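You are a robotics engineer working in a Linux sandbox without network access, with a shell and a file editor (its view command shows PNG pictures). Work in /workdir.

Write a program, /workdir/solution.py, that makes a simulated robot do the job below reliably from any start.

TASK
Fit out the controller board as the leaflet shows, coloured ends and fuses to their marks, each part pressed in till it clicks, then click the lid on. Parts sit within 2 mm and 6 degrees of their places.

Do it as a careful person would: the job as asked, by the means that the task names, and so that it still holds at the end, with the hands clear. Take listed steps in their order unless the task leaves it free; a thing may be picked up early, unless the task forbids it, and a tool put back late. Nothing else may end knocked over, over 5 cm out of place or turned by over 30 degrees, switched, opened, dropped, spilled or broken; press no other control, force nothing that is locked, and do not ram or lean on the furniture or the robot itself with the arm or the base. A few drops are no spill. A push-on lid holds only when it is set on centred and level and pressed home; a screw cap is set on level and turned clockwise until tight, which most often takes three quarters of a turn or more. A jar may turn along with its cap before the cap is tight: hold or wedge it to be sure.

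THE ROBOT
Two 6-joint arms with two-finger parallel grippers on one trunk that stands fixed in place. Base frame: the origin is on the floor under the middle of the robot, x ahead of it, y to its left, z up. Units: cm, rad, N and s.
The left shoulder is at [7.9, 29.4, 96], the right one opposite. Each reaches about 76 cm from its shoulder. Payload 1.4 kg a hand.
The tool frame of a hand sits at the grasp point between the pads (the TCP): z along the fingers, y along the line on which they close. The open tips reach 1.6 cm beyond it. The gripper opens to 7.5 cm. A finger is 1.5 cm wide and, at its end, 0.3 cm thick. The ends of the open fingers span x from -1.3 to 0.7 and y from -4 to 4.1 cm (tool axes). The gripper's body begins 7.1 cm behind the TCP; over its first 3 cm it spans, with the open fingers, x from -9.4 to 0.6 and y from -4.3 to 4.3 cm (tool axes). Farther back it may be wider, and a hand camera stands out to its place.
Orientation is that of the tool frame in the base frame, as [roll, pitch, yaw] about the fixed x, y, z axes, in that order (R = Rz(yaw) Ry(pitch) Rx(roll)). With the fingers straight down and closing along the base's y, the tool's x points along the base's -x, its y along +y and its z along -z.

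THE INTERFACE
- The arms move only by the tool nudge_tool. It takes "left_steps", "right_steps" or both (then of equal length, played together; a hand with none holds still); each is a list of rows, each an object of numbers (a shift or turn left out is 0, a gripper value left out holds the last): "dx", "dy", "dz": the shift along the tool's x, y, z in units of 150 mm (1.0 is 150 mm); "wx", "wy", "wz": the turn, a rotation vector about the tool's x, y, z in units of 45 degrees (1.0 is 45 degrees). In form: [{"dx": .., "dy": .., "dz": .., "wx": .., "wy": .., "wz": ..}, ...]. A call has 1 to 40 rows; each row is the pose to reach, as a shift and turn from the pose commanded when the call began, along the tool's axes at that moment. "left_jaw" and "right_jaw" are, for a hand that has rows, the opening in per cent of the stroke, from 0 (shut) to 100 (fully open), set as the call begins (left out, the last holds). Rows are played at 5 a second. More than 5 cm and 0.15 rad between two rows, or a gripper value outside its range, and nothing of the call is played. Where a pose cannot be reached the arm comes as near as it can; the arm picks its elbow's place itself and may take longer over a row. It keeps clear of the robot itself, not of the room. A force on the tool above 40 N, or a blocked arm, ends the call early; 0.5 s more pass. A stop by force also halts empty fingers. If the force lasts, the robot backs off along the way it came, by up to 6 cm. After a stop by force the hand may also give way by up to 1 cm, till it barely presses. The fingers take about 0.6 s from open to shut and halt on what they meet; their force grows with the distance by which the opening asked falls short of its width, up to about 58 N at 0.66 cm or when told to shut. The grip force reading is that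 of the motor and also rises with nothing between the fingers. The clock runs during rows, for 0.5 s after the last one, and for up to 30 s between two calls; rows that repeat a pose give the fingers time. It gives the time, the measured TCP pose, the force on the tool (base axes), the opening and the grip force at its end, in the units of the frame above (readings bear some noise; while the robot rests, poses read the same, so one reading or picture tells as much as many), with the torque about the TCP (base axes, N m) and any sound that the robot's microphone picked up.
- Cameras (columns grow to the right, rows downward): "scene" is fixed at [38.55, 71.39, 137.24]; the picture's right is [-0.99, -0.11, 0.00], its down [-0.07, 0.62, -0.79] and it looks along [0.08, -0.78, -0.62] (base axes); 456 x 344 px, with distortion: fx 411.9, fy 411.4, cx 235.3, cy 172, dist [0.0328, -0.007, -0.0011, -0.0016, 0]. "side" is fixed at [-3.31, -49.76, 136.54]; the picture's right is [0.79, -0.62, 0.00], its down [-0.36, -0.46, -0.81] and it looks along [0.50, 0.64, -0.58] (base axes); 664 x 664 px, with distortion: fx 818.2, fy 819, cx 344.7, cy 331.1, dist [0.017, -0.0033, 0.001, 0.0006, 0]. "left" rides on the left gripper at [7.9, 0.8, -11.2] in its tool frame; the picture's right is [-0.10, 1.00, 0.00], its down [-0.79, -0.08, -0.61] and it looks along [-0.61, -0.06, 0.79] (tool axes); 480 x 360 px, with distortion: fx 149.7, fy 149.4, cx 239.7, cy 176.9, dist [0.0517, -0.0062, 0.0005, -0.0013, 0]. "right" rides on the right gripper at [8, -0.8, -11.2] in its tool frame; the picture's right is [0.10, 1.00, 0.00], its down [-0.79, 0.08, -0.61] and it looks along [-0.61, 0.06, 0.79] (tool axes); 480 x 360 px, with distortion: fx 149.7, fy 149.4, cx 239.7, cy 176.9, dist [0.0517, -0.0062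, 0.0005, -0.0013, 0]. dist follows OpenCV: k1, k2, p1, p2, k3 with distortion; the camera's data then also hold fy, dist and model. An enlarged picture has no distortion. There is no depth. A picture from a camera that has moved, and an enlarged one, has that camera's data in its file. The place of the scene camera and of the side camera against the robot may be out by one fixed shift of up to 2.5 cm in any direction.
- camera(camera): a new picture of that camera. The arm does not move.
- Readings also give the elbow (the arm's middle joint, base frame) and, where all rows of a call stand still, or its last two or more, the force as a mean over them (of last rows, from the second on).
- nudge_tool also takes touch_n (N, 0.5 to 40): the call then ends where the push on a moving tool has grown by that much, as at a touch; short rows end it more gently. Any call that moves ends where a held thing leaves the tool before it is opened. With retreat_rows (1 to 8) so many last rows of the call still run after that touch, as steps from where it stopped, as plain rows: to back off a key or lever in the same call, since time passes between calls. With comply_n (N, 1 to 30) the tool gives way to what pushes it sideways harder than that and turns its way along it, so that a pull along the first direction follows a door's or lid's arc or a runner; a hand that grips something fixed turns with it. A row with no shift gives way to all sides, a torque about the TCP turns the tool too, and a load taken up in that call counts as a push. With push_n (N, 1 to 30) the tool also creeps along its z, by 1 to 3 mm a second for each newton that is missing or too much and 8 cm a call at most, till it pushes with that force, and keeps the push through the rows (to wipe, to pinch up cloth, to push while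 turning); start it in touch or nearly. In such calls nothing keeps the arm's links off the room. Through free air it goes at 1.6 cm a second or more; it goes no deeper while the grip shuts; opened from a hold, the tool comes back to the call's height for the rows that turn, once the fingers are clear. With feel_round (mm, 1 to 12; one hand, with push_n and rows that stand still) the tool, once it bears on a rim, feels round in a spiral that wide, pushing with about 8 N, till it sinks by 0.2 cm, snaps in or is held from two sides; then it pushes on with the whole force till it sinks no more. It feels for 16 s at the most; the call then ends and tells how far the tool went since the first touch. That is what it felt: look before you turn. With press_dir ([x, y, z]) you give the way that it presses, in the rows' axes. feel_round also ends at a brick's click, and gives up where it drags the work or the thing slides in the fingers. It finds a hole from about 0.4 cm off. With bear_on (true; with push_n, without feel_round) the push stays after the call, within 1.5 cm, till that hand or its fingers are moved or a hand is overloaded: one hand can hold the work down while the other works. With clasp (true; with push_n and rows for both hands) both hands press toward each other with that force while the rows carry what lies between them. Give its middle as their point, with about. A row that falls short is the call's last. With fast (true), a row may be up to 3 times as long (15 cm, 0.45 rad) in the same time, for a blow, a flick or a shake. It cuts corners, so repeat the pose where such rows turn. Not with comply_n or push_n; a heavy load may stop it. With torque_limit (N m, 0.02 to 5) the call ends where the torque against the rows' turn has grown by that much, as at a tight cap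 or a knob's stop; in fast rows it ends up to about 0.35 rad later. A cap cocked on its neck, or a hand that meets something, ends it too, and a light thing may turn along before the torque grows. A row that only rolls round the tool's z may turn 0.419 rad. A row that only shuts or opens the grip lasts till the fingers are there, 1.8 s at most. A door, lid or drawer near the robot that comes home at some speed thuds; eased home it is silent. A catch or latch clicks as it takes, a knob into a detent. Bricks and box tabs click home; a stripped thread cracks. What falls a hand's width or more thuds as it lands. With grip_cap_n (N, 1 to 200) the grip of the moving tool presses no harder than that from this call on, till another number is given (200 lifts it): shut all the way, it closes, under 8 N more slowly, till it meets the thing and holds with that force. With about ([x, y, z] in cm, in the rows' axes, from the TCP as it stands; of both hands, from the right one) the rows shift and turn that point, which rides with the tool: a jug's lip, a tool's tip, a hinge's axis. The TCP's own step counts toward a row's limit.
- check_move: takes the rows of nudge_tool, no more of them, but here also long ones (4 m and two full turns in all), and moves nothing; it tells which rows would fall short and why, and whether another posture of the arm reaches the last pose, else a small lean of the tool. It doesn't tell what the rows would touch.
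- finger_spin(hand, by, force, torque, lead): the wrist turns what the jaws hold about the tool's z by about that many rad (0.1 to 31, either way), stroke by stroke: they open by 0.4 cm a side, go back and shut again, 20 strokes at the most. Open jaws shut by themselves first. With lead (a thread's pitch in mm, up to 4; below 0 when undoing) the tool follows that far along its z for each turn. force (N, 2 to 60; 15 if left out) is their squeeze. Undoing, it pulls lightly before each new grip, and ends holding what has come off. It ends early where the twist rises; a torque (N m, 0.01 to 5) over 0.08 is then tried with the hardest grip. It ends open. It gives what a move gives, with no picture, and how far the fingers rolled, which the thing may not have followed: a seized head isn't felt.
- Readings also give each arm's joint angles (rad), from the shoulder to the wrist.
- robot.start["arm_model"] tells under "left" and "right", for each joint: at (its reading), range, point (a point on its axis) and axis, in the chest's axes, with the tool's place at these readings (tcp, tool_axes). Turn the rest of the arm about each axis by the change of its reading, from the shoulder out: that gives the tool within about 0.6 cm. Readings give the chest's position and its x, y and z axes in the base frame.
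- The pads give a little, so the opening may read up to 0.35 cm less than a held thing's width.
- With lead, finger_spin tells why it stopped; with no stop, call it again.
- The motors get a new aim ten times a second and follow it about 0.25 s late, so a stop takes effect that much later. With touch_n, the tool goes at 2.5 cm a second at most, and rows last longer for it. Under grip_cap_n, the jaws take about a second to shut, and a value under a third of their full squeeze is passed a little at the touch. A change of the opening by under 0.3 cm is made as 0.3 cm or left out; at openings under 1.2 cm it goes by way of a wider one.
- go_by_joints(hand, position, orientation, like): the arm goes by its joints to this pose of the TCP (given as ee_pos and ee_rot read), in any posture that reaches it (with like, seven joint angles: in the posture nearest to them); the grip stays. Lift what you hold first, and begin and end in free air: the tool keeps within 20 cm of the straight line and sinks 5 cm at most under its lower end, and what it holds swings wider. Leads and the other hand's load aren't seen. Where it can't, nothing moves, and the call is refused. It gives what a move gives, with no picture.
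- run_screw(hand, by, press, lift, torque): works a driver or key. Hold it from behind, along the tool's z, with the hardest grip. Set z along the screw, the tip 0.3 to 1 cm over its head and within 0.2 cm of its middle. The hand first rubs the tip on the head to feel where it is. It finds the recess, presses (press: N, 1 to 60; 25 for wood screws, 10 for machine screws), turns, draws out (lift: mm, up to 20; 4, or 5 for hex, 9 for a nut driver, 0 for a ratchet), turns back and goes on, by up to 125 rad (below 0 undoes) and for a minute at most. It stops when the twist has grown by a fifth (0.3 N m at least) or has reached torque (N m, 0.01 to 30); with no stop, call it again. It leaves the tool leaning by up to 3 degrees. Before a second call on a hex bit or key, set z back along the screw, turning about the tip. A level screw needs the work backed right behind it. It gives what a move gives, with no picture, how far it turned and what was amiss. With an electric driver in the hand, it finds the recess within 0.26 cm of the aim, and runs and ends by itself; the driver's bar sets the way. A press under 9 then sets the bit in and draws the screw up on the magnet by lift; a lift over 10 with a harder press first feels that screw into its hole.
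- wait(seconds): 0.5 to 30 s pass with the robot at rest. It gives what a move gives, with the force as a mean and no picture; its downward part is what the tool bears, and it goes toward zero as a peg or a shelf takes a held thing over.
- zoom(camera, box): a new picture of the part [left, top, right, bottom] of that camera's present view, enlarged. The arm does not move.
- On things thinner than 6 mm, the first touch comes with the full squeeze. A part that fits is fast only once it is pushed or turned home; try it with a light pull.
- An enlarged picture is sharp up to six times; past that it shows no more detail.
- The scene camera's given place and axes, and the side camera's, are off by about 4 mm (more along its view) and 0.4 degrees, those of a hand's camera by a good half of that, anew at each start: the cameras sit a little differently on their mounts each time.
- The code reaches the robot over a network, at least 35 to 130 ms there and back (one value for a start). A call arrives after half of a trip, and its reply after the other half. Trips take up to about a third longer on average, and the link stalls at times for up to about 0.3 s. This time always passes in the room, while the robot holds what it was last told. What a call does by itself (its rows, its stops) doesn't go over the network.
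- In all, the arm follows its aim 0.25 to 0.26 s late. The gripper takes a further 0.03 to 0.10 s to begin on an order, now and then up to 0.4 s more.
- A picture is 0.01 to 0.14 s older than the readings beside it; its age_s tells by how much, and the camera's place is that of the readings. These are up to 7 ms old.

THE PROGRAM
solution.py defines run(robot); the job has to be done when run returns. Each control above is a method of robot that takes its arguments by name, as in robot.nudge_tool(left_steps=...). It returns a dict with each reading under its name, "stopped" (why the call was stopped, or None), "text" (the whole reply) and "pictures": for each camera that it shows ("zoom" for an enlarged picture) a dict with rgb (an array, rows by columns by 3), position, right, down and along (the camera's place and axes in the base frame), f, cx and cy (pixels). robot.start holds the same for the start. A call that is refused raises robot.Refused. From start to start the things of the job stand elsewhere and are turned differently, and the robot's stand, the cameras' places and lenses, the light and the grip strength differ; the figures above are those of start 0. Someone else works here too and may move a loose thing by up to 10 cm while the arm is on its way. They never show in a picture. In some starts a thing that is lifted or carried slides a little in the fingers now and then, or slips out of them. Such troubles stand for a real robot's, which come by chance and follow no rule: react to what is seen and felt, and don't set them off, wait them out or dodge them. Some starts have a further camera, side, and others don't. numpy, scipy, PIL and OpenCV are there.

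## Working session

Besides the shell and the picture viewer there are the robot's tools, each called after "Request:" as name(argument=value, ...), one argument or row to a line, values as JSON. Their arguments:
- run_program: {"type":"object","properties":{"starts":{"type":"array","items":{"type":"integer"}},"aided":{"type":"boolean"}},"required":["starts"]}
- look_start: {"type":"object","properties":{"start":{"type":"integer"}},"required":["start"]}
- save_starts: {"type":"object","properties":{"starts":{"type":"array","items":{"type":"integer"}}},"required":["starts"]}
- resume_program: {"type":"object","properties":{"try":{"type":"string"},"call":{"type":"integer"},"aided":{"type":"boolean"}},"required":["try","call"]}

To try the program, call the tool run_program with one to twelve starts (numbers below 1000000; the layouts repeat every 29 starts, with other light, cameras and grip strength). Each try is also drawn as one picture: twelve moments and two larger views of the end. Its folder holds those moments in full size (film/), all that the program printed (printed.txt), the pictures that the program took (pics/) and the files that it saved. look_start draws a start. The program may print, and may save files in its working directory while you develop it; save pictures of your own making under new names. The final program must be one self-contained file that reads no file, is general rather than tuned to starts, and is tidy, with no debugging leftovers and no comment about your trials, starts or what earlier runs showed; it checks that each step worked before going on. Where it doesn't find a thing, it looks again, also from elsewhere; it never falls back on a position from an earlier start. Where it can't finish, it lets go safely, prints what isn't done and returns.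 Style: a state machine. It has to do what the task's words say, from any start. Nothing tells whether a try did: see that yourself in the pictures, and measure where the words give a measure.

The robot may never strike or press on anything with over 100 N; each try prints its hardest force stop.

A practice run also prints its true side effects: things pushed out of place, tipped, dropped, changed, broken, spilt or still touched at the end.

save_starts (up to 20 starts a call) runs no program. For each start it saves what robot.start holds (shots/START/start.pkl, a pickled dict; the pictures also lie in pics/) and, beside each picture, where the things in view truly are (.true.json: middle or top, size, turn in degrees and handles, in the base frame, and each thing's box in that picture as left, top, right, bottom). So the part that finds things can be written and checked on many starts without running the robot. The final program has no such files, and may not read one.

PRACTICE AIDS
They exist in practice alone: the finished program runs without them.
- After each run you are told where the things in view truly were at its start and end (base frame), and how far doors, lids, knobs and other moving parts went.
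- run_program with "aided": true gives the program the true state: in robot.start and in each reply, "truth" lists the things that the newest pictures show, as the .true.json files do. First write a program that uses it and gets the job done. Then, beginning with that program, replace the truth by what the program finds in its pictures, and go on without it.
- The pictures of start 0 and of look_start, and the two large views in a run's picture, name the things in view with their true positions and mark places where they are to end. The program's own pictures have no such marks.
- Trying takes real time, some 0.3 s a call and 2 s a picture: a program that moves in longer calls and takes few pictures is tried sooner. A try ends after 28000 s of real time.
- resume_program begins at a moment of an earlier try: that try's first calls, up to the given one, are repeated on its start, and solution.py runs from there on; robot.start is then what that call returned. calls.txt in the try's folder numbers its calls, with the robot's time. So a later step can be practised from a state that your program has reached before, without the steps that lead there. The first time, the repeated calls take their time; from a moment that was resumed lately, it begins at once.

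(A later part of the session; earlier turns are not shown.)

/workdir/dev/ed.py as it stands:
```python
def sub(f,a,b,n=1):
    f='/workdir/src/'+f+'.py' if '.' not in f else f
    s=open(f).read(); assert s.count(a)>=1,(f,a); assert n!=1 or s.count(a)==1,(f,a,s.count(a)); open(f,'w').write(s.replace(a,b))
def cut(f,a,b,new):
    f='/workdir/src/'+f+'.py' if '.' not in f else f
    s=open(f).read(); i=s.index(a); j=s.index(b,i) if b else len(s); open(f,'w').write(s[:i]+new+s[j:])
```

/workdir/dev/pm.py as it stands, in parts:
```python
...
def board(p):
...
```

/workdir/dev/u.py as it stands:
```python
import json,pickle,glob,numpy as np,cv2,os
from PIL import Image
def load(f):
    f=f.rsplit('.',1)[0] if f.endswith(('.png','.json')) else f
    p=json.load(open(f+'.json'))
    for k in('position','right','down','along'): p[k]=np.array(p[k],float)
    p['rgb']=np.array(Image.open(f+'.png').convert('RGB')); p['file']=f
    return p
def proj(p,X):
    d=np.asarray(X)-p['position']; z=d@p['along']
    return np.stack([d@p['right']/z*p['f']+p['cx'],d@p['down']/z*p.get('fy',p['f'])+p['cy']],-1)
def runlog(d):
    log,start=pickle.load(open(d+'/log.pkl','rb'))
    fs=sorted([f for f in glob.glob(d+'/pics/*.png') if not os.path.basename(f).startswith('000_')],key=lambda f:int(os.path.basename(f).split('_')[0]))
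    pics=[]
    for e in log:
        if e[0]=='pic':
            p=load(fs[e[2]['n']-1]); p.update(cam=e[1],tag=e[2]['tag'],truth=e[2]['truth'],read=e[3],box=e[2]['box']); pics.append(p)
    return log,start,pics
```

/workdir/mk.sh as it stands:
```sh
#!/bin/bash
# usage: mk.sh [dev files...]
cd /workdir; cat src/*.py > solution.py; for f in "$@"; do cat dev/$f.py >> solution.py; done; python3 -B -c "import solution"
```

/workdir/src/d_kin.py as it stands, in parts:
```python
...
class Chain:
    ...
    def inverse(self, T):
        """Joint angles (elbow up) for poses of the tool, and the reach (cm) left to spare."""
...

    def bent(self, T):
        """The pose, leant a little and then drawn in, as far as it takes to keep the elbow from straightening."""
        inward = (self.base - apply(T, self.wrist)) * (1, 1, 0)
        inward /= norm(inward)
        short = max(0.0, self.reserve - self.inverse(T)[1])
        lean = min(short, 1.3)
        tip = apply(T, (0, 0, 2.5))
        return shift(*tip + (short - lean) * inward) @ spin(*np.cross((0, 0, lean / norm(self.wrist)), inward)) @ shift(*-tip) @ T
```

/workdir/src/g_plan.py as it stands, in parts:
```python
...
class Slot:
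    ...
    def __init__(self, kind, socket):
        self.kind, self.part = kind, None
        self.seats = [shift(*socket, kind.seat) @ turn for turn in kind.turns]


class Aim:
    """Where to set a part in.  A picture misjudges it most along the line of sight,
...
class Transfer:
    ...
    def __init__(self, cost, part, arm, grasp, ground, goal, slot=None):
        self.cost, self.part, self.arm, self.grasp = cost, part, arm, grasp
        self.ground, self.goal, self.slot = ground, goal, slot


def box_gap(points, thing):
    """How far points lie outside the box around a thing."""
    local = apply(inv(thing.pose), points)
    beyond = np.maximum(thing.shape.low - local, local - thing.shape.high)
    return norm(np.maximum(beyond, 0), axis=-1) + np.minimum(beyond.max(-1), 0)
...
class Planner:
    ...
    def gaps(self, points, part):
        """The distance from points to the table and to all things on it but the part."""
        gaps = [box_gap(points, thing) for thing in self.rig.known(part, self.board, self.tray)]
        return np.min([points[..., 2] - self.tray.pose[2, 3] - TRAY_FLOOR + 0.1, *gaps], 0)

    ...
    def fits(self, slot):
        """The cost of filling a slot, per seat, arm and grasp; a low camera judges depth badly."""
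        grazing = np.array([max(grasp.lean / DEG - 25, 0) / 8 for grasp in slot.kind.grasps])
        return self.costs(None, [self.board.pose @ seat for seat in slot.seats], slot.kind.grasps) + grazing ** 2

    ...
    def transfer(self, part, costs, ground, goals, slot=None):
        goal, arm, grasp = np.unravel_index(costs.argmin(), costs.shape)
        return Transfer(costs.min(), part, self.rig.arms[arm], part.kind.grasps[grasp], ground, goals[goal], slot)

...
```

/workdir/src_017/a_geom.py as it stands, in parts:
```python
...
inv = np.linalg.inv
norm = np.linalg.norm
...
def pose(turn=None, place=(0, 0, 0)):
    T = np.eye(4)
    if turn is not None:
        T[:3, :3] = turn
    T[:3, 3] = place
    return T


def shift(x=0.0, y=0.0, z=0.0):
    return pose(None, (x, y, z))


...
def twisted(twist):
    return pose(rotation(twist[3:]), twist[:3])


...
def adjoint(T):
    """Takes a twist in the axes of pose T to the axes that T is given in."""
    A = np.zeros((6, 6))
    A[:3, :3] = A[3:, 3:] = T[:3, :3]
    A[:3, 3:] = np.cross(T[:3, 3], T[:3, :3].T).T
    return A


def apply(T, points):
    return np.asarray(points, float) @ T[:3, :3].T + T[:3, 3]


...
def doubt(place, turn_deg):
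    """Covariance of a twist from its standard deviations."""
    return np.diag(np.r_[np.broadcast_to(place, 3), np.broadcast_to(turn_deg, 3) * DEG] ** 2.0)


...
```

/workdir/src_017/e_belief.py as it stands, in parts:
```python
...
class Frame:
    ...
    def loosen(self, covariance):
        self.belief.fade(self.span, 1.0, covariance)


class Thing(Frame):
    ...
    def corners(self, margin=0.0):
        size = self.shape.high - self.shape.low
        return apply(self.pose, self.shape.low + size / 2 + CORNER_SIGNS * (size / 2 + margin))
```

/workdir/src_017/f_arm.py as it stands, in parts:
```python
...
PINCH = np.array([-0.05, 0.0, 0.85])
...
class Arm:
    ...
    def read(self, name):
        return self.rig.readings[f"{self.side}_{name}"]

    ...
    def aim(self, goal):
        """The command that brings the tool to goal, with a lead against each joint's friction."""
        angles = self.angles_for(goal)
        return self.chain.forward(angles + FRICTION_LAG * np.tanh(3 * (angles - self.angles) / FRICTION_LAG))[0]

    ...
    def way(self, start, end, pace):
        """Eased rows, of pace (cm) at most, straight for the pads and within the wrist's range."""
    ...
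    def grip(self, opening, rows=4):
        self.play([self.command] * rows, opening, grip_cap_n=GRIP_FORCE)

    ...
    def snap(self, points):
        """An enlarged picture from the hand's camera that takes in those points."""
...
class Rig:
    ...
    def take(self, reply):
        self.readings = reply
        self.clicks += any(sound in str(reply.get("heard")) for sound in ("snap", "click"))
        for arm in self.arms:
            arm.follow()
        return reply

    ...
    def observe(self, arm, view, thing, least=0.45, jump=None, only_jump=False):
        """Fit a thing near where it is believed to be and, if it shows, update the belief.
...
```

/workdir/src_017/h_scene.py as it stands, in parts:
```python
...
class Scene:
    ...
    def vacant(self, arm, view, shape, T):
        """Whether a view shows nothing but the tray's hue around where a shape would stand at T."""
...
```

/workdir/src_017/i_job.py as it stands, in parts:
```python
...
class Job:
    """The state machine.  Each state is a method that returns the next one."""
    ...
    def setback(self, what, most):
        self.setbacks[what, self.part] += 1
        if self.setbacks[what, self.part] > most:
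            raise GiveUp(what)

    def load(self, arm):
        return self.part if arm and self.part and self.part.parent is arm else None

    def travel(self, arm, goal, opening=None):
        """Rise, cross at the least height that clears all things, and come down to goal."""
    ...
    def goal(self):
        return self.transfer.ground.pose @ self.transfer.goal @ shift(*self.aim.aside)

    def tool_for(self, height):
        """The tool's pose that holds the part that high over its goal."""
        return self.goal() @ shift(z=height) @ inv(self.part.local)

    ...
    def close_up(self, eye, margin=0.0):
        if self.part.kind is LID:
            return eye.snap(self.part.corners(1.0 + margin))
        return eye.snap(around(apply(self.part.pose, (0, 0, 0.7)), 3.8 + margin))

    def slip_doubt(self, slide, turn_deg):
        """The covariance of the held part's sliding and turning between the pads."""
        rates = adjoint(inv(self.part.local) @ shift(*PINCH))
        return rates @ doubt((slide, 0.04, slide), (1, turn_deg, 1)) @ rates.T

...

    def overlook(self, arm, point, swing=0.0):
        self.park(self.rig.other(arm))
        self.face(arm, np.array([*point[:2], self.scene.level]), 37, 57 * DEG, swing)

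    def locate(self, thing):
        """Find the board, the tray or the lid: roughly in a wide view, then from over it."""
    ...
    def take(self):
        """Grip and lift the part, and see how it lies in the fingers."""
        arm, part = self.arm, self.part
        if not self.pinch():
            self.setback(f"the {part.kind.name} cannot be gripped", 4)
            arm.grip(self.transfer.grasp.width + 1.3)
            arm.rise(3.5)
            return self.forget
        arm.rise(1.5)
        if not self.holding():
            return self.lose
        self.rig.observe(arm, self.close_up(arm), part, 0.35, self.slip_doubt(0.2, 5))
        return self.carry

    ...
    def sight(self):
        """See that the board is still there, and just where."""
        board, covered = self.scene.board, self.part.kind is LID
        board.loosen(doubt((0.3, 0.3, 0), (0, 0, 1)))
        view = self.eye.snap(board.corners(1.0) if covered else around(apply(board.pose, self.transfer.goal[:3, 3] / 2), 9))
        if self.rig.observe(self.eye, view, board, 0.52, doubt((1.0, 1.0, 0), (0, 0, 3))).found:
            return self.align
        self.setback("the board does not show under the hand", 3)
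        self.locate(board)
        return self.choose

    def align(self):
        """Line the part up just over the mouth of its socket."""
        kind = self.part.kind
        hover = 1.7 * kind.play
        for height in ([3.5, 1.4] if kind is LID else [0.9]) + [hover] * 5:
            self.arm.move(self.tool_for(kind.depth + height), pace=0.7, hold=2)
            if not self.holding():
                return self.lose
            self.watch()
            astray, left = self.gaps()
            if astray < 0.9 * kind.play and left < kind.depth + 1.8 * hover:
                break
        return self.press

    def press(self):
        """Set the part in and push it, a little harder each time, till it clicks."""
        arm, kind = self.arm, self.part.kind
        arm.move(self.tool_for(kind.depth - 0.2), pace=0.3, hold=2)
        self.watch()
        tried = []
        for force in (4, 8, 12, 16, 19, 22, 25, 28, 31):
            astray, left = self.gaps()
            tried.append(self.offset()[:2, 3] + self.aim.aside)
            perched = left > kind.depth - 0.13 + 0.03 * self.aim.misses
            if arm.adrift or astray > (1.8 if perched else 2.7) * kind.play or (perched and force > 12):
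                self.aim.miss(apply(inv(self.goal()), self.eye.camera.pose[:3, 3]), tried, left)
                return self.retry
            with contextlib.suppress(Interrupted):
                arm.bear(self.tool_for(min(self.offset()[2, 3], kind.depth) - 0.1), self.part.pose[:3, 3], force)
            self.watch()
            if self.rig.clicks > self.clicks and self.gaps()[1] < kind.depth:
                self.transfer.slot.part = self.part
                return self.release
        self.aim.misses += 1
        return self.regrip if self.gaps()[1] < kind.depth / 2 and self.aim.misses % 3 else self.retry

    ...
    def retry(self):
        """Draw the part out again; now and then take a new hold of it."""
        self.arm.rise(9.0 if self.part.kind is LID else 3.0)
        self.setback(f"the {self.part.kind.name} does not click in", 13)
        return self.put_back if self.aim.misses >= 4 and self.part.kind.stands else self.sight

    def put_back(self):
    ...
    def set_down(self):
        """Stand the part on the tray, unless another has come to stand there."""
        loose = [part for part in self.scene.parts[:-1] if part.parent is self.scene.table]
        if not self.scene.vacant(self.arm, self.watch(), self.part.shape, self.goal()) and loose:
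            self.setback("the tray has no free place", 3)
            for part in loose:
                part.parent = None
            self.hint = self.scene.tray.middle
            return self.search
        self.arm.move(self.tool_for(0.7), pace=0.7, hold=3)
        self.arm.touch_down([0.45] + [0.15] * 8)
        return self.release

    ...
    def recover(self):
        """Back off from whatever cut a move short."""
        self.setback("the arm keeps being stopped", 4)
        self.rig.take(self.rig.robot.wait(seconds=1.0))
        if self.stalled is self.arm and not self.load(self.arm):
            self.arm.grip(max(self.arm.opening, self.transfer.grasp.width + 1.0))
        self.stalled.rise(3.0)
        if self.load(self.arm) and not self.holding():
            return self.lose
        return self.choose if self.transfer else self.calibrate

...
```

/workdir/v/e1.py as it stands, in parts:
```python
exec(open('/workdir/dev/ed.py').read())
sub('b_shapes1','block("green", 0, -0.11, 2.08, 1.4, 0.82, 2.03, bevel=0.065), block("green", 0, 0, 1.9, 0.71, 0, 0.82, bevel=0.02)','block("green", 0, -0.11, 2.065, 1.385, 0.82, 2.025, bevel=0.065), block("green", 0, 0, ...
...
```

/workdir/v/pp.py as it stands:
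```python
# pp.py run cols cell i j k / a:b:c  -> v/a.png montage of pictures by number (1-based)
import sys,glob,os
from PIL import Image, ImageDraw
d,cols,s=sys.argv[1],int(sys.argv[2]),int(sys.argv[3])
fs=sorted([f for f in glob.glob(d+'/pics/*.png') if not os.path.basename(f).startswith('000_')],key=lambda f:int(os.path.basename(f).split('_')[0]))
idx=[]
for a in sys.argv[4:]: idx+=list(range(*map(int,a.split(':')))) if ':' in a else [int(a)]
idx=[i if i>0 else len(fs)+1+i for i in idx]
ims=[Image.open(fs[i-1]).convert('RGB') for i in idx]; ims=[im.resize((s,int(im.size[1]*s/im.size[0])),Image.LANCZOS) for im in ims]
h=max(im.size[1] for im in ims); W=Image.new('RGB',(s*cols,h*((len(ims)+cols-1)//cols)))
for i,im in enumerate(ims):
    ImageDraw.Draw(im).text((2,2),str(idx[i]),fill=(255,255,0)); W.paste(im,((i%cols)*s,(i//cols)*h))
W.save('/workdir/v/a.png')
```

```bash
cd /workdir && grep "^== lid" runs/017_start74/trace.txt; cat > v/t56.py <<'E'
exec(open('/workdir/dev/lib.py').read())
st,log=pickle.load(open('runs/017_start74/rec.pkl','rb'))
def rd(r): return pose(Rotation.from_euler('xyz',r['left_ee_rot']).as_matrix(),r['left_ee_pos'])
cmd=rd(st); U=np.r_[15.,15,15,np.full(3,np.pi/4)]
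for i,(n,a,r) in enumerate(log):
    if n=='nudge_tool' and 'left_steps' in a:
        rows=[cmd@twisted(np.array([x[k] for k in ('dx','dy','dz','wx','wy','wz')])*U) for x in a['left_steps']]
        if i==634: print(np.array([apply(T,PINCH) for T in [cmd]+rows]).T.round(1), r['left_ee_pos'], r.get('heard'), r['left_grip_width'])
        cmd=rd(r) if r['stopped'] else rows[-1]
E
python3 v/t56.py
cat > v/e2.py <<'E'
exec(open('/workdir/dev/ed.py').read())
cut('i_job','    def slip_doubt','    def overlook','''    def slip_doubt(self, slide, turn_deg, sink=0.0):
        """The covariance of the held part's sliding, turning and sinking between the pads."""
        rates = adjoint(inv(self.part.local) @ shift(*PINCH))
        spread = doubt(np.minimum(slide, (1, 0.04, 1)), np.minimum(turn_deg, (1, 90, 1)))
        down = np.r_[sink * self.part.pose[2, :3], 0, 0, 0]
        return rates @ spread @ rates.T + np.outer(down, down)

    def track(self, view, only_jump):
        """Follow the held part.  That it has turned in the fingers is believed only if that fits far better."""
        share = self.rig.observe(self.eye, view, self.part, 0.35, self.slip_doubt(0.03, 0.3, 0.2), only_jump).share
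        if share < 0.6:
            self.rig.observe(self.eye, view, self.part, max(share + 0.15, 0.5), self.slip_doubt(0.2, 6), True)

    def watch(self):
        """Look at the held part and, unless the lid shades it, at the board; tell whether that is still there."""
        view, steady = self.close_up(self.eye), True
        if self.eye is self.arm:
            self.scene.board.loosen(doubt((0.015, 0.015, 0), (0, 0, 0.05)))
            steady = self.rig.observe(self.eye, view, self.scene.board, 0.35, doubt((0.25, 0.25, 0), (0, 0, 1.5))).found
        else:
            self.part.loosen(doubt(0.05, 0.3))
        self.track(view, self.eye is self.arm)
        return steady

''')
sub('i_job','        self.rig.observe(arm, self.close_up(arm), part, 0.35, self.slip_doubt(0.2, 5))\n','        self.track(self.close_up(arm), False)\n')
sub('i_job','''        if self.rig.observe(self.eye, view, board, 0.52, doubt((1.0, 1.0, 0), (0, 0, 3))).found:
            return self.align
        self.setback("the board does not show under the hand", 3)
        self.locate(board)
        return self.choose
''','''        trouble = "the board does not show under the hand"
        located = self.setbacks[trouble, self.part]
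        if self.rig.observe(self.eye, view, board, 0.33 if located else 0.52, doubt((1.0, 1.0, 0), (0, 0, 3))).found:
            return self.align
        self.setback(trouble, 4)
        self.transfer.shun(2.0)
        self.locate(board)
        return self.put_back if located and self.part.kind.stands else self.choose
''')
sub('i_job','''            self.watch()
            astray, left = self.gaps()
            if astray < 0.9''','''            if not self.watch():
                self.aim.misses += 1
                return self.retry
            astray, left = self.gaps()
            if astray < 0.9''')
sub('i_job','perched = left > kind.depth - 0.13 + 0.03 * self.aim.misses','perched = left > min(kind.depth - 0.13, 3 * kind.play) + 0.03 * self.aim.misses')
sub('i_job','''        self.setback(f"the {self.part.kind.name} does not click in", 13)
''','''        self.setback(f"the {self.part.kind.name} does not click in", 13)
        self.transfer.shun(0.5)
''')
sub('i_job','''        if not self.scene.vacant(self.arm, self.watch(), self.part.shape, self.goal()) and loose:''','''        view = self.close_up(self.arm)
        self.track(view, True)
        if not self.scene.vacant(self.arm, view, self.part.shape, self.goal()) and loose:''')
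sub('i_job','''        self.rig.take(self.rig.robot.wait(seconds=1.0))
''','''        self.rig.take(self.rig.robot.wait(seconds=1.0))
        self.stalled.chain.beware(self.stalled.command)
''')
sub('d_kin','''    def bent(self''','''    def beware(self, T):
        """A nearly straight elbow makes friction read as a great force, so after a stop there it is kept more bent."""
        self.reserve += 0.3 * (self.inverse(T)[1] < self.reserve + 0.6)

    def bent(self''')
sub('g_plan','''        self.seats = [shift(*socket, kind.seat) @ turn for turn in kind.turns]
''','''        self.seats = [shift(*socket, kind.seat) @ turn for turn in kind.turns]
        self.distrust = np.zeros((len(self.seats), 1, len(kind.grasps)))
''')
sub('g_plan','''        self.ground, self.goal, self.slot = ground, goal, slot
''','''        self.ground, self.goal, self.slot = ground, goal, slot

    def shun(self, cost):
        """Make it dearer to fill the slot with the hand turned this way."""
        ways = np.array([[[(seat @ grasp.tool)[:3, 1] for grasp in self.part.kind.grasps]] for seat in self.slot.seats])
        self.slot.distrust += cost * (ways @ (self.goal @ self.grasp.tool)[:3, 1] > 0.9)
''')
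sub('g_plan','slot.kind.grasps) + grazing ** 2','slot.kind.grasps) + grazing ** 2 + slot.distrust')
E
python3 v/e2.py; (python3 v/t15.py 0 $(seq 0 14) > v/o1.txt &  python3 v/t15.py 0 $(seq 15 28) > v/o2.txt; wait); cat v/o1.txt v/o2.txt | awk '{m=0;n=0; for(i=3;i<NF;i++){split($i,a,":"); c=a[2]+0; if(c>m)m=c; n++}; print $1,$2,"n="n,"max="m, ($0~/FAIL/?"FAIL":"")}' | paste - - - -
```

```text
== lid right head 90 lean 10 cost 3.6 at [ 53.8 -19.4  75. ] to tray [49.7 -9.8]
== lid right head 90 lean 10 cost 3.6 at [ 49.4 -20.1  75. ] to tray [49.6 -9.7]
== lid left head 90 lean 30 cost 1.1 at [49.7 -9.7 74.9] to slot [51.1 16. ]
== lid left head -90 lean 20 cost 0.1 at [50.1 -1.6 74.9] to slot [51.  15.9]
[[ 48.9  48.9  48.9  48.9  49.   49.1  49.1  49.3  49.4  49.5  49.6  49.7  49.9  50.   50.1  50.1  50.2  50.2  50.3  50.3  50.3  50.3  50.3  50.3]
 [-11.  -11.  -10.7 -10.   -8.8  -7.2  -5.4  -3.3  -1.1   1.2   3.6   5.9   8.1  10.2  12.   13.5  14.7  15.5  15.8  15.8  15.8  15.8  15.8  15.8]
 [ 82.9  83.3  83.3  83.5  83.8  84.2  84.7  85.3  85.8  86.4  87.1  87.7  88.2  88.8  89.3  89.7  90.   90.2  90.2  90.2  90.2  90.2  90.2  90.2]] [49.47, 4.27, 87.66] None 0.0
0 0 n=17 max=5 	1 35 n=18 max=4 	2 -21 n=14 max=3 	3 -87 n=16 max=3 
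4 -76 n=16 max=3 	5 168 n=22 max=8 	6 -90 n=14 max=3 	7 -87 n=14 max=3 
8 -99 n=16 max=4 	9 -175 n=14 max=3 	10 11 n=19 max=4 	11 -174 n=22 max=7 
12 -92 n=13 max=3 	13 -91 n=13 max=3 	14 -88 n=14 max=3 	15 -90 n=18 max=5 
16 -171 n=19 max=4 	17 -171 n=16 max=4 	18 -92 n=14 max=3 	19 -25 n=15 max=3 
20 -175 n=21 max=6 	21 177 n=14 max=3 	22 178 n=19 max=5 	23 97 n=19 max=4 
24 -89 n=14 max=3 	25 16 n=21 max=7 	26 -161 n=13 max=3 	27 -91 n=16 max=4 
28 3 n=16 max=4 			
```

```bash
cd /workdir && cat > v/e3.py <<'E'
exec(open('/workdir/dev/ed.py').read())
sub('i_job','''            if arm.adrift or astray > (1.8 if perched else 2.7) * kind.play or (perched and force > 12):''',
'''            amiss = (perched and force > 12) or (left < -1.3 * kind.play and force > 22)
            if amiss or arm.adrift or astray > (1.8 if perched else 2.7) * kind.play:''')
E
python3 v/e3.py; cat > dev/drop.py <<'E'

# ---- dev: let go of parts in mid-carry
RNG=[None]; DROPPED=set()
def _dropping(self):
    arm=self.arm
    if RNG[0] is None: RNG[0]=np.random.default_rng(int(self.rig.robot.start['left_ee_pos'][0]*100))
    play=arm.play
    def p(rows,**k):
        del arm.play
        far=[norm(T[:2,3]-rows[0][:2,3]) for T in rows]; d=RNG[0].uniform(1,min(far[-1],22)-1); n=max(1,int(np.searchsorted(far,d))-2)
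        play(rows[:n]); play(rows[n:n+5],opening=arm.opening+0.4); arm.grip(0)
    arm.play=p
E
cat > dev/dropall.py <<'E'
def carry(self):
    self.aim=Aim(self.part.kind); _dropping(self); self.travel(self.arm,self.tool_for(3.3))
    [s for st in self.steps for s in st if s.kind is self.part.kind and not s.part][0].part=self.part; self.part.parent=None
    if sum(not s.part for st in self.steps for s in st)>1: return self.choose
    for arm in self.rig.arms:
        self.overlook(arm,(self.scene.tray.middle+self.scene.board.middle)/2)
        arm.snap(self.scene.tray.corners(1)); arm.snap(self.scene.board.corners(3))
    return self.finish
Job.carry=carry
E
./mk.sh drop dropall trace && python3 -c "import solution"
```

```text
(no output)
```

Request:
run_program(
  starts=[12,13,14,18],
  aided=true,
)

```text
start 12: the program ran to its end; ended at 217 s after 139 calls; force stops 0; side effects: none; picture: runs/018_start12/film.png
truly, at the start (base frame, cm): controller board middle [41.9, 15.5, 75.0], turned -92.0 degrees; motor driver middle [50.4, 0.2, 75.6], turned -89.0 degrees; motor driver middle [50.5, -4.8, 75.6], turned -89.0 degrees; motor driver middle [50.6, -9.8, 75.6], turned -89.0 degrees; motor driver middle [45.6, 0.1, 75.6], turned -89.0 degrees; motor driver middle [45.7, -4.9, 75.6], turned -89.0 degrees; red blade fuse middle [31.4, -0.1, 75.4], turned -89.0 degrees; blue blade fuse middle [31.5, -5.1, 75.4], turned -89.0 degrees; terminal block middle [40.3, 0.0, 75.4], turned -89.0 degrees; terminal block middle [40.4, -5.0, 75.4], turned -89.0 degrees; plug-in relay middle [45.1, -9.9, 75.8], turned -89.0 degrees; radio module middle [35.0, -10.1, 75.3], turned -89.0 degrees; fan lid middle [41.3, -20.9, 77.5], turned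 1.0 degrees; antistatic tray middle [41.1, -12.6, 74.6], turned -89.0 degrees; folded teal t-shirt middle [39.1, -43.5, 77.1], turned -89.0 degrees; folded teal t-shirt middle [40.0, -44.2, 75.0], turned -91.0 degrees
truly, at the end (base frame, cm): controller board middle [41.9, 15.5, 75.0], turned -92.0 degrees; motor driver middle [53.7, 9.3, 75.0], turned -95.0 degrees; motor driver middle [50.0, -4.5, 75.6], turned -89.0 degrees; motor driver middle [52.6, 1.9, 75.4], turned -1.0 degrees; motor driver middle [46.3, 1.5, 75.4], turned 170.0 degrees; motor driver middle [42.3, -1.8, 75.4], turned -55.0 degrees; red blade fuse middle [29.5, 8.5, 74.2], turned 108.0 degrees; blue blade fuse middle [31.5, -5.1, 75.4], turned -89.0 degrees; terminal block middle [38.1, 0.3, 75.1], turned -96.0 degrees; terminal block middle [40.4, -5.0, 75.4], turned -89.0 degrees; plug-in relay middle [45.1, -9.9, 75.8], turned -89.0 degrees; radio module middle [35.0, -10.1, 75.3], turned -89.0 degrees; fan lid middle [41.3, -20.9, 77.5], turned 1.0 degrees; purple t-shirt middle [35.8, 40.9, 77.9], its own corners (two of the hem, then the upper outer ends) [[39.0, 45.0, 74.5], [36.5, 40.1, 74.5], [24.6, 39.8, 74.5], [31.9, 43.4, 74.5]], the middle of its top edge [33.4, 41.7, 81.3], 16% lying open; laundry basket middle [35.8, 42.0, 77.5], turned -90.0 degrees; folded teal t-shirt middle [39.1, -43.5, 77.1], turned -89.0 degrees
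Stopped: row 1 steps farther than a row can; nothing moved.
Not fitted: blue fuse, terminal block, terminal block, relay, radio module, lid

start 13: the program ran to its end; ended at 207 s after 131 calls; force stops 0; side effects: none; picture: runs/018_start13/film.png
truly, at the start (base frame, cm): controller board middle [44.2, 21.2, 75.0], turned -91.0 degrees; motor driver middle [50.5, 5.1, 75.6], turned -87.0 degrees; motor driver middle [50.7, 0.1, 75.6], turned -87.0 degrees; motor driver middle [51.0, -4.9, 75.6], turned -87.0 degrees; motor driver middle [45.7, 4.9, 75.6], turned -87.0 degrees; motor driver middle [45.9, -0.1, 75.6], turned -87.0 degrees; red blade fuse middle [31.5, 4.1, 75.4], turned -87.0 degrees; blue blade fuse middle [31.8, -0.9, 75.4], turned -87.0 degrees; terminal block middle [40.4, 4.6, 75.4], turned -87.0 degrees; terminal block middle [40.6, -0.4, 75.4], turned -87.0 degrees; plug-in relay middle [45.5, -5.2, 75.8], turned -87.0 degrees; radio module middle [35.4, -5.7, 75.3], turned -87.0 degrees; fan lid middle [42.1, -16.4, 77.5], turned 3.0 degrees; folded teal t-shirt middle [39.1, -38.5, 77.1], turned -89.0 degrees; folded teal t-shirt middle [40.0, -39.2, 75.0], turned -91.0 degrees; antistatic tray middle [41.7, -8.1, 74.6], turned -87.0 degrees
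truly, at the end (base frame, cm): controller board middle [44.2, 21.2, 75.0], turned -91.0 degrees; motor driver middle [46.6, 10.2, 75.3], turned -127.0 degrees; motor driver middle [50.6, 0.1, 75.6], turned -87.0 degrees; motor driver middle [50.6, -3.8, 75.6], turned -87.0 degrees; motor driver middle [46.4, 16.4, 76.3], turned -92.0 degrees; motor driver middle [41.9, 1.9, 75.6], turned -87.0 degrees; red blade fuse middle [34.4, 15.8, 74.2], turned 111.0 degrees; blue blade fuse middle [31.8, -0.9, 75.4], turned -87.0 degrees; terminal block middle [40.4, 4.6, 75.4], turned -87.0 degrees; terminal block middle [40.6, -0.4, 75.4], turned -87.0 degrees; plug-in relay middle [45.5, -5.2, 75.8], turned -87.0 degrees; radio module middle [35.4, -5.7, 75.3], turned -87.0 degrees; fan lid middle [42.1, -16.4, 77.5], turned 3.0 degrees; folded teal t-shirt middle [39.1, -38.5, 77.1], turned -89.0 degrees; purple t-shirt middle [35.8, 45.9, 77.9], its own corners (two of the hem, then the upper outer ends) [[39.0, 50.0, 74.5], [36.5, 45.1, 74.5], [24.6, 44.8, 74.5], [31.9, 48.4, 74.5]], the middle of its top edge [33.4, 46.7, 81.3], 16% lying open; folded teal t-shirt middle [40.0, -39.2, 75.0], turned -91.0 degrees
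Stopped: row 1 steps farther than a row can; nothing moved.
Not fitted: blue fuse, terminal block, terminal block, relay, radio module, lid

start 14: the program ran to its end; ended at 243 s after 151 calls; force stops 0; side effects: none; picture: runs/018_start14/film.png
truly, at the start (base frame, cm): controller board middle [44.5, 20.2, 75.0], turned -88.0 degrees; motor driver middle [53.4, 3.7, 75.6], turned -89.0 degrees; motor driver middle [53.5, -1.3, 75.6], turned -89.0 degrees; motor driver middle [53.5, -6.3, 75.6], turned -89.0 degrees; motor driver middle [48.6, 3.7, 75.6], turned -89.0 degrees; motor driver middle [48.7, -1.3, 75.6], turned -89.0 degrees; red blade fuse middle [34.4, 3.6, 75.4], turned -89.0 degrees; blue blade fuse middle [34.5, -1.4, 75.4], turned -89.0 degrees; terminal block middle [43.3, 3.6, 75.4], turned -89.0 degrees; terminal block middle [43.4, -1.4, 75.4], turned -89.0 degrees; plug-in relay middle [48.0, -6.3, 75.8], turned -89.0 degrees; radio module middle [37.9, -6.4, 75.3], turned -89.0 degrees; fan lid middle [44.1, -17.3, 77.5], turned 1.0 degrees; antistatic tray middle [44.0, -9.0, 74.6], turned -89.0 degrees; folded teal t-shirt middle [39.1, -38.5, 77.1], turned -89.0 degrees; folded teal t-shirt middle [40.0, -39.2, 75.0], turned -91.0 degrees
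truly, at the end (base frame, cm): controller board middle [44.5, 20.2, 75.0], turned -88.0 degrees; motor driver middle [53.3, 3.8, 75.6], turned -90.0 degrees; motor driver middle [53.6, -1.4, 75.6], turned -89.0 degrees; motor driver middle [53.3, -6.4, 75.6], turned -91.0 degrees; motor driver middle [48.4, 5.8, 75.6], turned -89.0 degrees; motor driver middle [48.7, -1.1, 75.6], turned -89.0 degrees; red blade fuse middle [34.6, 6.4, 75.3], turned -6.0 degrees; blue blade fuse middle [40.6, 13.9, 75.6], turned -21.0 degrees; terminal block middle [43.3, 3.6, 75.4], turned -89.0 degrees; terminal block middle [43.4, -1.4, 75.4], turned -89.0 degrees; plug-in relay middle [48.0, -6.3, 75.8], turned -89.0 degrees; radio module middle [37.9, -6.4, 75.3], turned -89.0 degrees; fan lid middle [44.1, -17.3, 77.5], turned 1.0 degrees; purple t-shirt middle [35.8, 45.9, 77.9], its own corners (two of the hem, then the upper outer ends) [[39.0, 50.0, 74.5], [36.5, 45.1, 74.5], [24.6, 44.8, 74.5], [31.9, 48.4, 74.5]], the middle of its top edge [33.4, 46.7, 81.3], 16% lying open; folded teal t-shirt middle [39.1, -38.5, 77.1], turned -89.0 degrees; laundry basket middle [35.8, 47.0, 77.5], turned -90.0 degrees
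Stopped: row 1 steps farther than a row can; nothing moved.
Not fitted: terminal block, terminal block, relay, radio module, lid

start 18: the program ran to its end; ended at 547 s after 368 calls; force stops 0; side effects: none; picture: runs/018_start18/film.png
truly, at the start (base frame, cm): controller board middle [49.0, 20.9, 75.0], turned -92.0 degrees; motor driver middle [51.9, 4.4, 75.6], turned -92.0 degrees; motor driver middle [51.7, -0.6, 75.6], turned -92.0 degrees; motor driver middle [51.6, -5.6, 75.6], turned -92.0 degrees; motor driver middle [47.1, 4.6, 75.6], turned -92.0 degrees; motor driver middle [46.9, -0.4, 75.6], turned -92.0 degrees; red blade fuse middle [32.9, 5.0, 75.4], turned -92.0 degrees; blue blade fuse middle [32.7, 0.0, 75.4], turned -92.0 degrees; terminal block middle [41.8, 4.7, 75.4], turned -92.0 degrees; terminal block middle [41.6, -0.3, 75.4], turned -92.0 degrees; plug-in relay middle [46.1, -5.4, 75.8], turned -92.0 degrees; radio module middle [36.0, -5.1, 75.3], turned -92.0 degrees; fan lid middle [41.8, -16.3, 77.5], turned -2.0 degrees; antistatic tray middle [42.0, -8.0, 74.6], turned -92.0 degrees; purple t-shirt middle [40.8, 45.9, 77.9], its own corners (two of the hem, then the upper outer ends) [[44.0, 50.0, 74.5], [41.5, 45.1, 74.5], [29.6, 44.8, 74.5], [36.9, 48.4, 74.5]], the middle of its top edge [38.4, 46.7, 81.3], 16% lying open; laundry basket middle [40.8, 47.0, 77.5], turned -90.0 degrees
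truly, at the end (base frame, cm): controller board middle [49.0, 20.9, 75.0], turned -92.0 degrees; motor driver middle [52.1, 9.9, 75.2], turned -73.0 degrees; motor driver middle [51.9, -0.6, 75.6], turned -93.0 degrees; motor driver middle [53.4, 2.5, 75.1], turned -35.0 degrees; motor driver middle [44.1, 21.1, 76.0], turned -92.0 degrees; motor driver middle [48.7, 2.5, 75.1], turned 16.0 degrees; red blade fuse middle [32.9, 7.1, 74.9], turned -80.0 degrees; blue blade fuse middle [32.7, 0.0, 75.4], turned -92.0 degrees; terminal block middle [41.8, 4.7, 75.4], turned -92.0 degrees; terminal block middle [41.6, -0.3, 75.4], turned -92.0 degrees; plug-in relay middle [46.1, -5.4, 75.8], turned -92.0 degrees; radio module middle [36.0, -5.1, 75.3], turned -92.0 degrees; fan lid middle [41.8, -16.3, 77.5], turned -2.0 degrees; purple t-shirt middle [40.8, 45.9, 77.9], its own corners (two of the hem, then the upper outer ends) [[44.0, 50.0, 74.5], [41.5, 45.1, 74.5], [29.6, 44.8, 74.5], [36.9, 48.4, 74.5]], the middle of its top edge [38.4, 46.7, 81.3], 16% lying open; folded teal t-shirt middle [44.1, -38.5, 77.1], turned -89.0 degrees; laundry basket middle [40.8, 47.0, 77.5], turned -90.0 degrees
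Stopped: row 1 steps farther than a row can; nothing moved.
Not fitted: blue fuse, terminal block, terminal block, relay, radio module, lid
```

```bash
cd /workdir && sed -i 's/        del arm.play/        arm.play=lambda *a,**k:None/' dev/drop.py && sed -i 's/self.travel(self.arm,self.tool_for(3.3))/self.travel(self.arm,self.tool_for(3.3)); del self.arm.play/' dev/dropall.py && ./mk.sh drop dropall trace
```

```text
(no output)
```

Request:
run_program(
  starts=[12,18],
  aided=true,
)

```text
start 12: the program ran to its end; ended at 614 s after 648 calls; force stops 0; side effects: none; picture: runs/019_start12/film.png
truly, at the start (base frame, cm): controller board middle [41.9, 15.5, 75.0], turned -92.0 degrees; motor driver middle [50.4, 0.2, 75.6], turned -89.0 degrees; motor driver middle [50.5, -4.8, 75.6], turned -89.0 degrees; motor driver middle [50.6, -9.8, 75.6], turned -89.0 degrees; motor driver middle [45.6, 0.1, 75.6], turned -89.0 degrees; motor driver middle [45.7, -4.9, 75.6], turned -89.0 degrees; red blade fuse middle [31.4, -0.1, 75.4], turned -89.0 degrees; blue blade fuse middle [31.5, -5.1, 75.4], turned -89.0 degrees; terminal block middle [40.3, 0.0, 75.4], turned -89.0 degrees; terminal block middle [40.4, -5.0, 75.4], turned -89.0 degrees; plug-in relay middle [45.1, -9.9, 75.8], turned -89.0 degrees; radio module middle [35.0, -10.1, 75.3], turned -89.0 degrees; fan lid middle [41.3, -20.9, 77.5], turned 1.0 degrees; antistatic tray middle [41.1, -12.6, 74.6], turned -89.0 degrees; folded teal t-shirt middle [39.1, -43.5, 77.1], turned -89.0 degrees; folded teal t-shirt middle [40.0, -44.2, 75.0], turned -91.0 degrees
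truly, at the end (base frame, cm): controller board middle [41.9, 15.5, 75.0], turned -92.0 degrees; motor driver middle [42.9, 7.4, 75.7], turned 168.0 degrees; motor driver middle [50.4, -4.2, 75.6], turned -88.0 degrees; motor driver middle [38.1, 2.0, 75.6], turned -90.0 degrees; motor driver middle [45.0, -7.4, 75.4], turned -130.0 degrees; motor driver middle [42.2, -0.3, 75.4], turned -96.0 degrees; red blade fuse middle [30.0, 4.5, 74.2], turned -96.0 degrees; blue blade fuse middle [33.3, -1.4, 74.6], turned -89.0 degrees; terminal block middle [38.2, 0.0, 75.1], turned -89.0 degrees; terminal block middle [42.9, 16.1, 75.7], turned 118.0 degrees; plug-in relay middle [45.1, -9.9, 75.8], turned -89.0 degrees; radio module middle [35.0, -10.1, 75.3], turned -89.0 degrees; fan lid middle [41.3, -20.9, 77.5], turned 1.0 degrees; purple t-shirt middle [35.8, 40.9, 77.9], its own corners (two of the hem, then the upper outer ends) [[39.0, 45.0, 74.5], [36.5, 40.1, 74.5], [24.6, 39.8, 74.5], [31.9, 43.4, 74.5]], the middle of its top edge [33.4, 41.7, 81.3], 16% lying open; laundry basket middle [35.8, 42.0, 77.5], turned -90.0 degrees; folded teal t-shirt middle [39.1, -43.5, 77.1], turned -89.0 degrees
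Stopped: no terminal block can be found and brought to its place.
Not fitted: terminal block, relay, radio module, lid

start 18: the program ran to its end; ended at 755 s after 583 calls; force stops 0; side effects: none; picture: runs/019_start18/film.png
truly, at the start (base frame, cm): controller board middle [49.0, 20.9, 75.0], turned -92.0 degrees; motor driver middle [51.9, 4.4, 75.6], turned -92.0 degrees; motor driver middle [51.7, -0.6, 75.6], turned -92.0 degrees; motor driver middle [51.6, -5.6, 75.6], turned -92.0 degrees; motor driver middle [47.1, 4.6, 75.6], turned -92.0 degrees; motor driver middle [46.9, -0.4, 75.6], turned -92.0 degrees; red blade fuse middle [32.9, 5.0, 75.4], turned -92.0 degrees; blue blade fuse middle [32.7, 0.0, 75.4], turned -92.0 degrees; terminal block middle [41.8, 4.7, 75.4], turned -92.0 degrees; terminal block middle [41.6, -0.3, 75.4], turned -92.0 degrees; plug-in relay middle [46.1, -5.4, 75.8], turned -92.0 degrees; radio module middle [36.0, -5.1, 75.3], turned -92.0 degrees; fan lid middle [41.8, -16.3, 77.5], turned -2.0 degrees; antistatic tray middle [42.0, -8.0, 74.6], turned -92.0 degrees; purple t-shirt middle [40.8, 45.9, 77.9], its own corners (two of the hem, then the upper outer ends) [[44.0, 50.0, 74.5], [41.5, 45.1, 74.5], [29.6, 44.8, 74.5], [36.9, 48.4, 74.5]], the middle of its top edge [38.4, 46.7, 81.3], 16% lying open; laundry basket middle [40.8, 47.0, 77.5], turned -90.0 degrees
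truly, at the end (base frame, cm): controller board middle [49.0, 20.9, 75.0], turned -92.0 degrees; motor driver middle [43.1, 7.5, 75.6], turned -77.0 degrees; motor driver middle [51.7, -0.6, 75.6], turned -92.0 degrees; motor driver middle [53.6, -2.7, 75.1], turned -165.0 degrees; motor driver middle [44.2, 19.3, 76.0], turned 86.0 degrees; motor driver middle [46.8, 0.5, 75.6], turned -93.0 degrees; red blade fuse middle [30.7, 3.6, 74.9], turned 16.0 degrees; blue blade fuse middle [46.2, 15.1, 75.6], turned -73.0 degrees; terminal block middle [39.6, 4.5, 75.1], turned -85.0 degrees; terminal block middle [40.4, 19.9, 74.7], turned -108.0 degrees; plug-in relay middle [44.1, 3.9, 75.8], turned 82.0 degrees; radio module middle [38.4, -2.7, 75.3], turned 92.0 degrees; fan lid middle [41.8, -16.3, 77.5], turned -2.0 degrees; purple t-shirt middle [40.8, 45.9, 77.9], its own corners (two of the hem, then the upper outer ends) [[44.0, 50.0, 74.5], [41.5, 45.1, 74.5], [29.6, 44.8, 74.5], [36.9, 48.4, 74.5]], the middle of its top edge [38.4, 46.7, 81.3], 16% lying open; folded teal t-shirt middle [44.1, -38.5, 77.1], turned -89.0 degrees; laundry basket middle [40.8, 47.0, 77.5], turned -90.0 degrees
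Not fitted: lid
```

```bash
cd /workdir && python3 v/pp.py runs/019_start18 2 800 -4 -3 -2 -1
```

```text
(no output)
```

View /workdir/v/a.png

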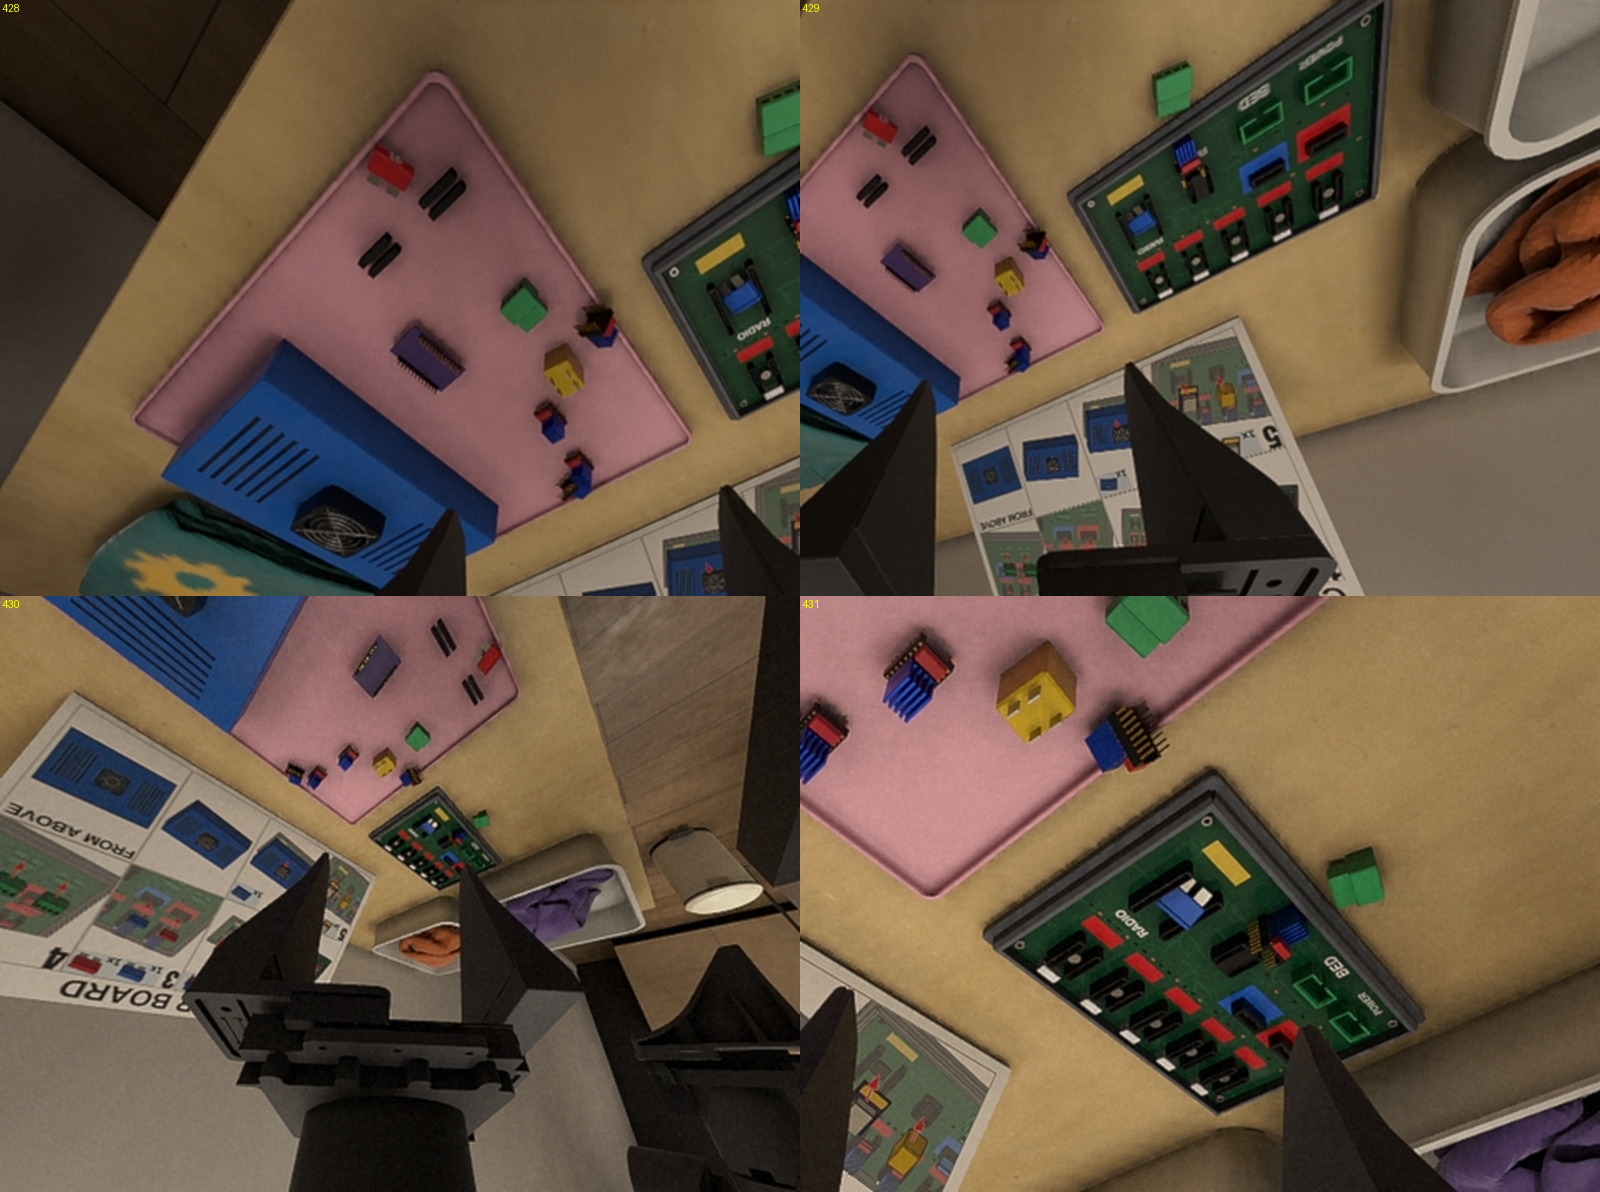

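```bash
cd /workdir && ./mk.sh trace && python3 -c "import solution"
```

```text
(no output)
```

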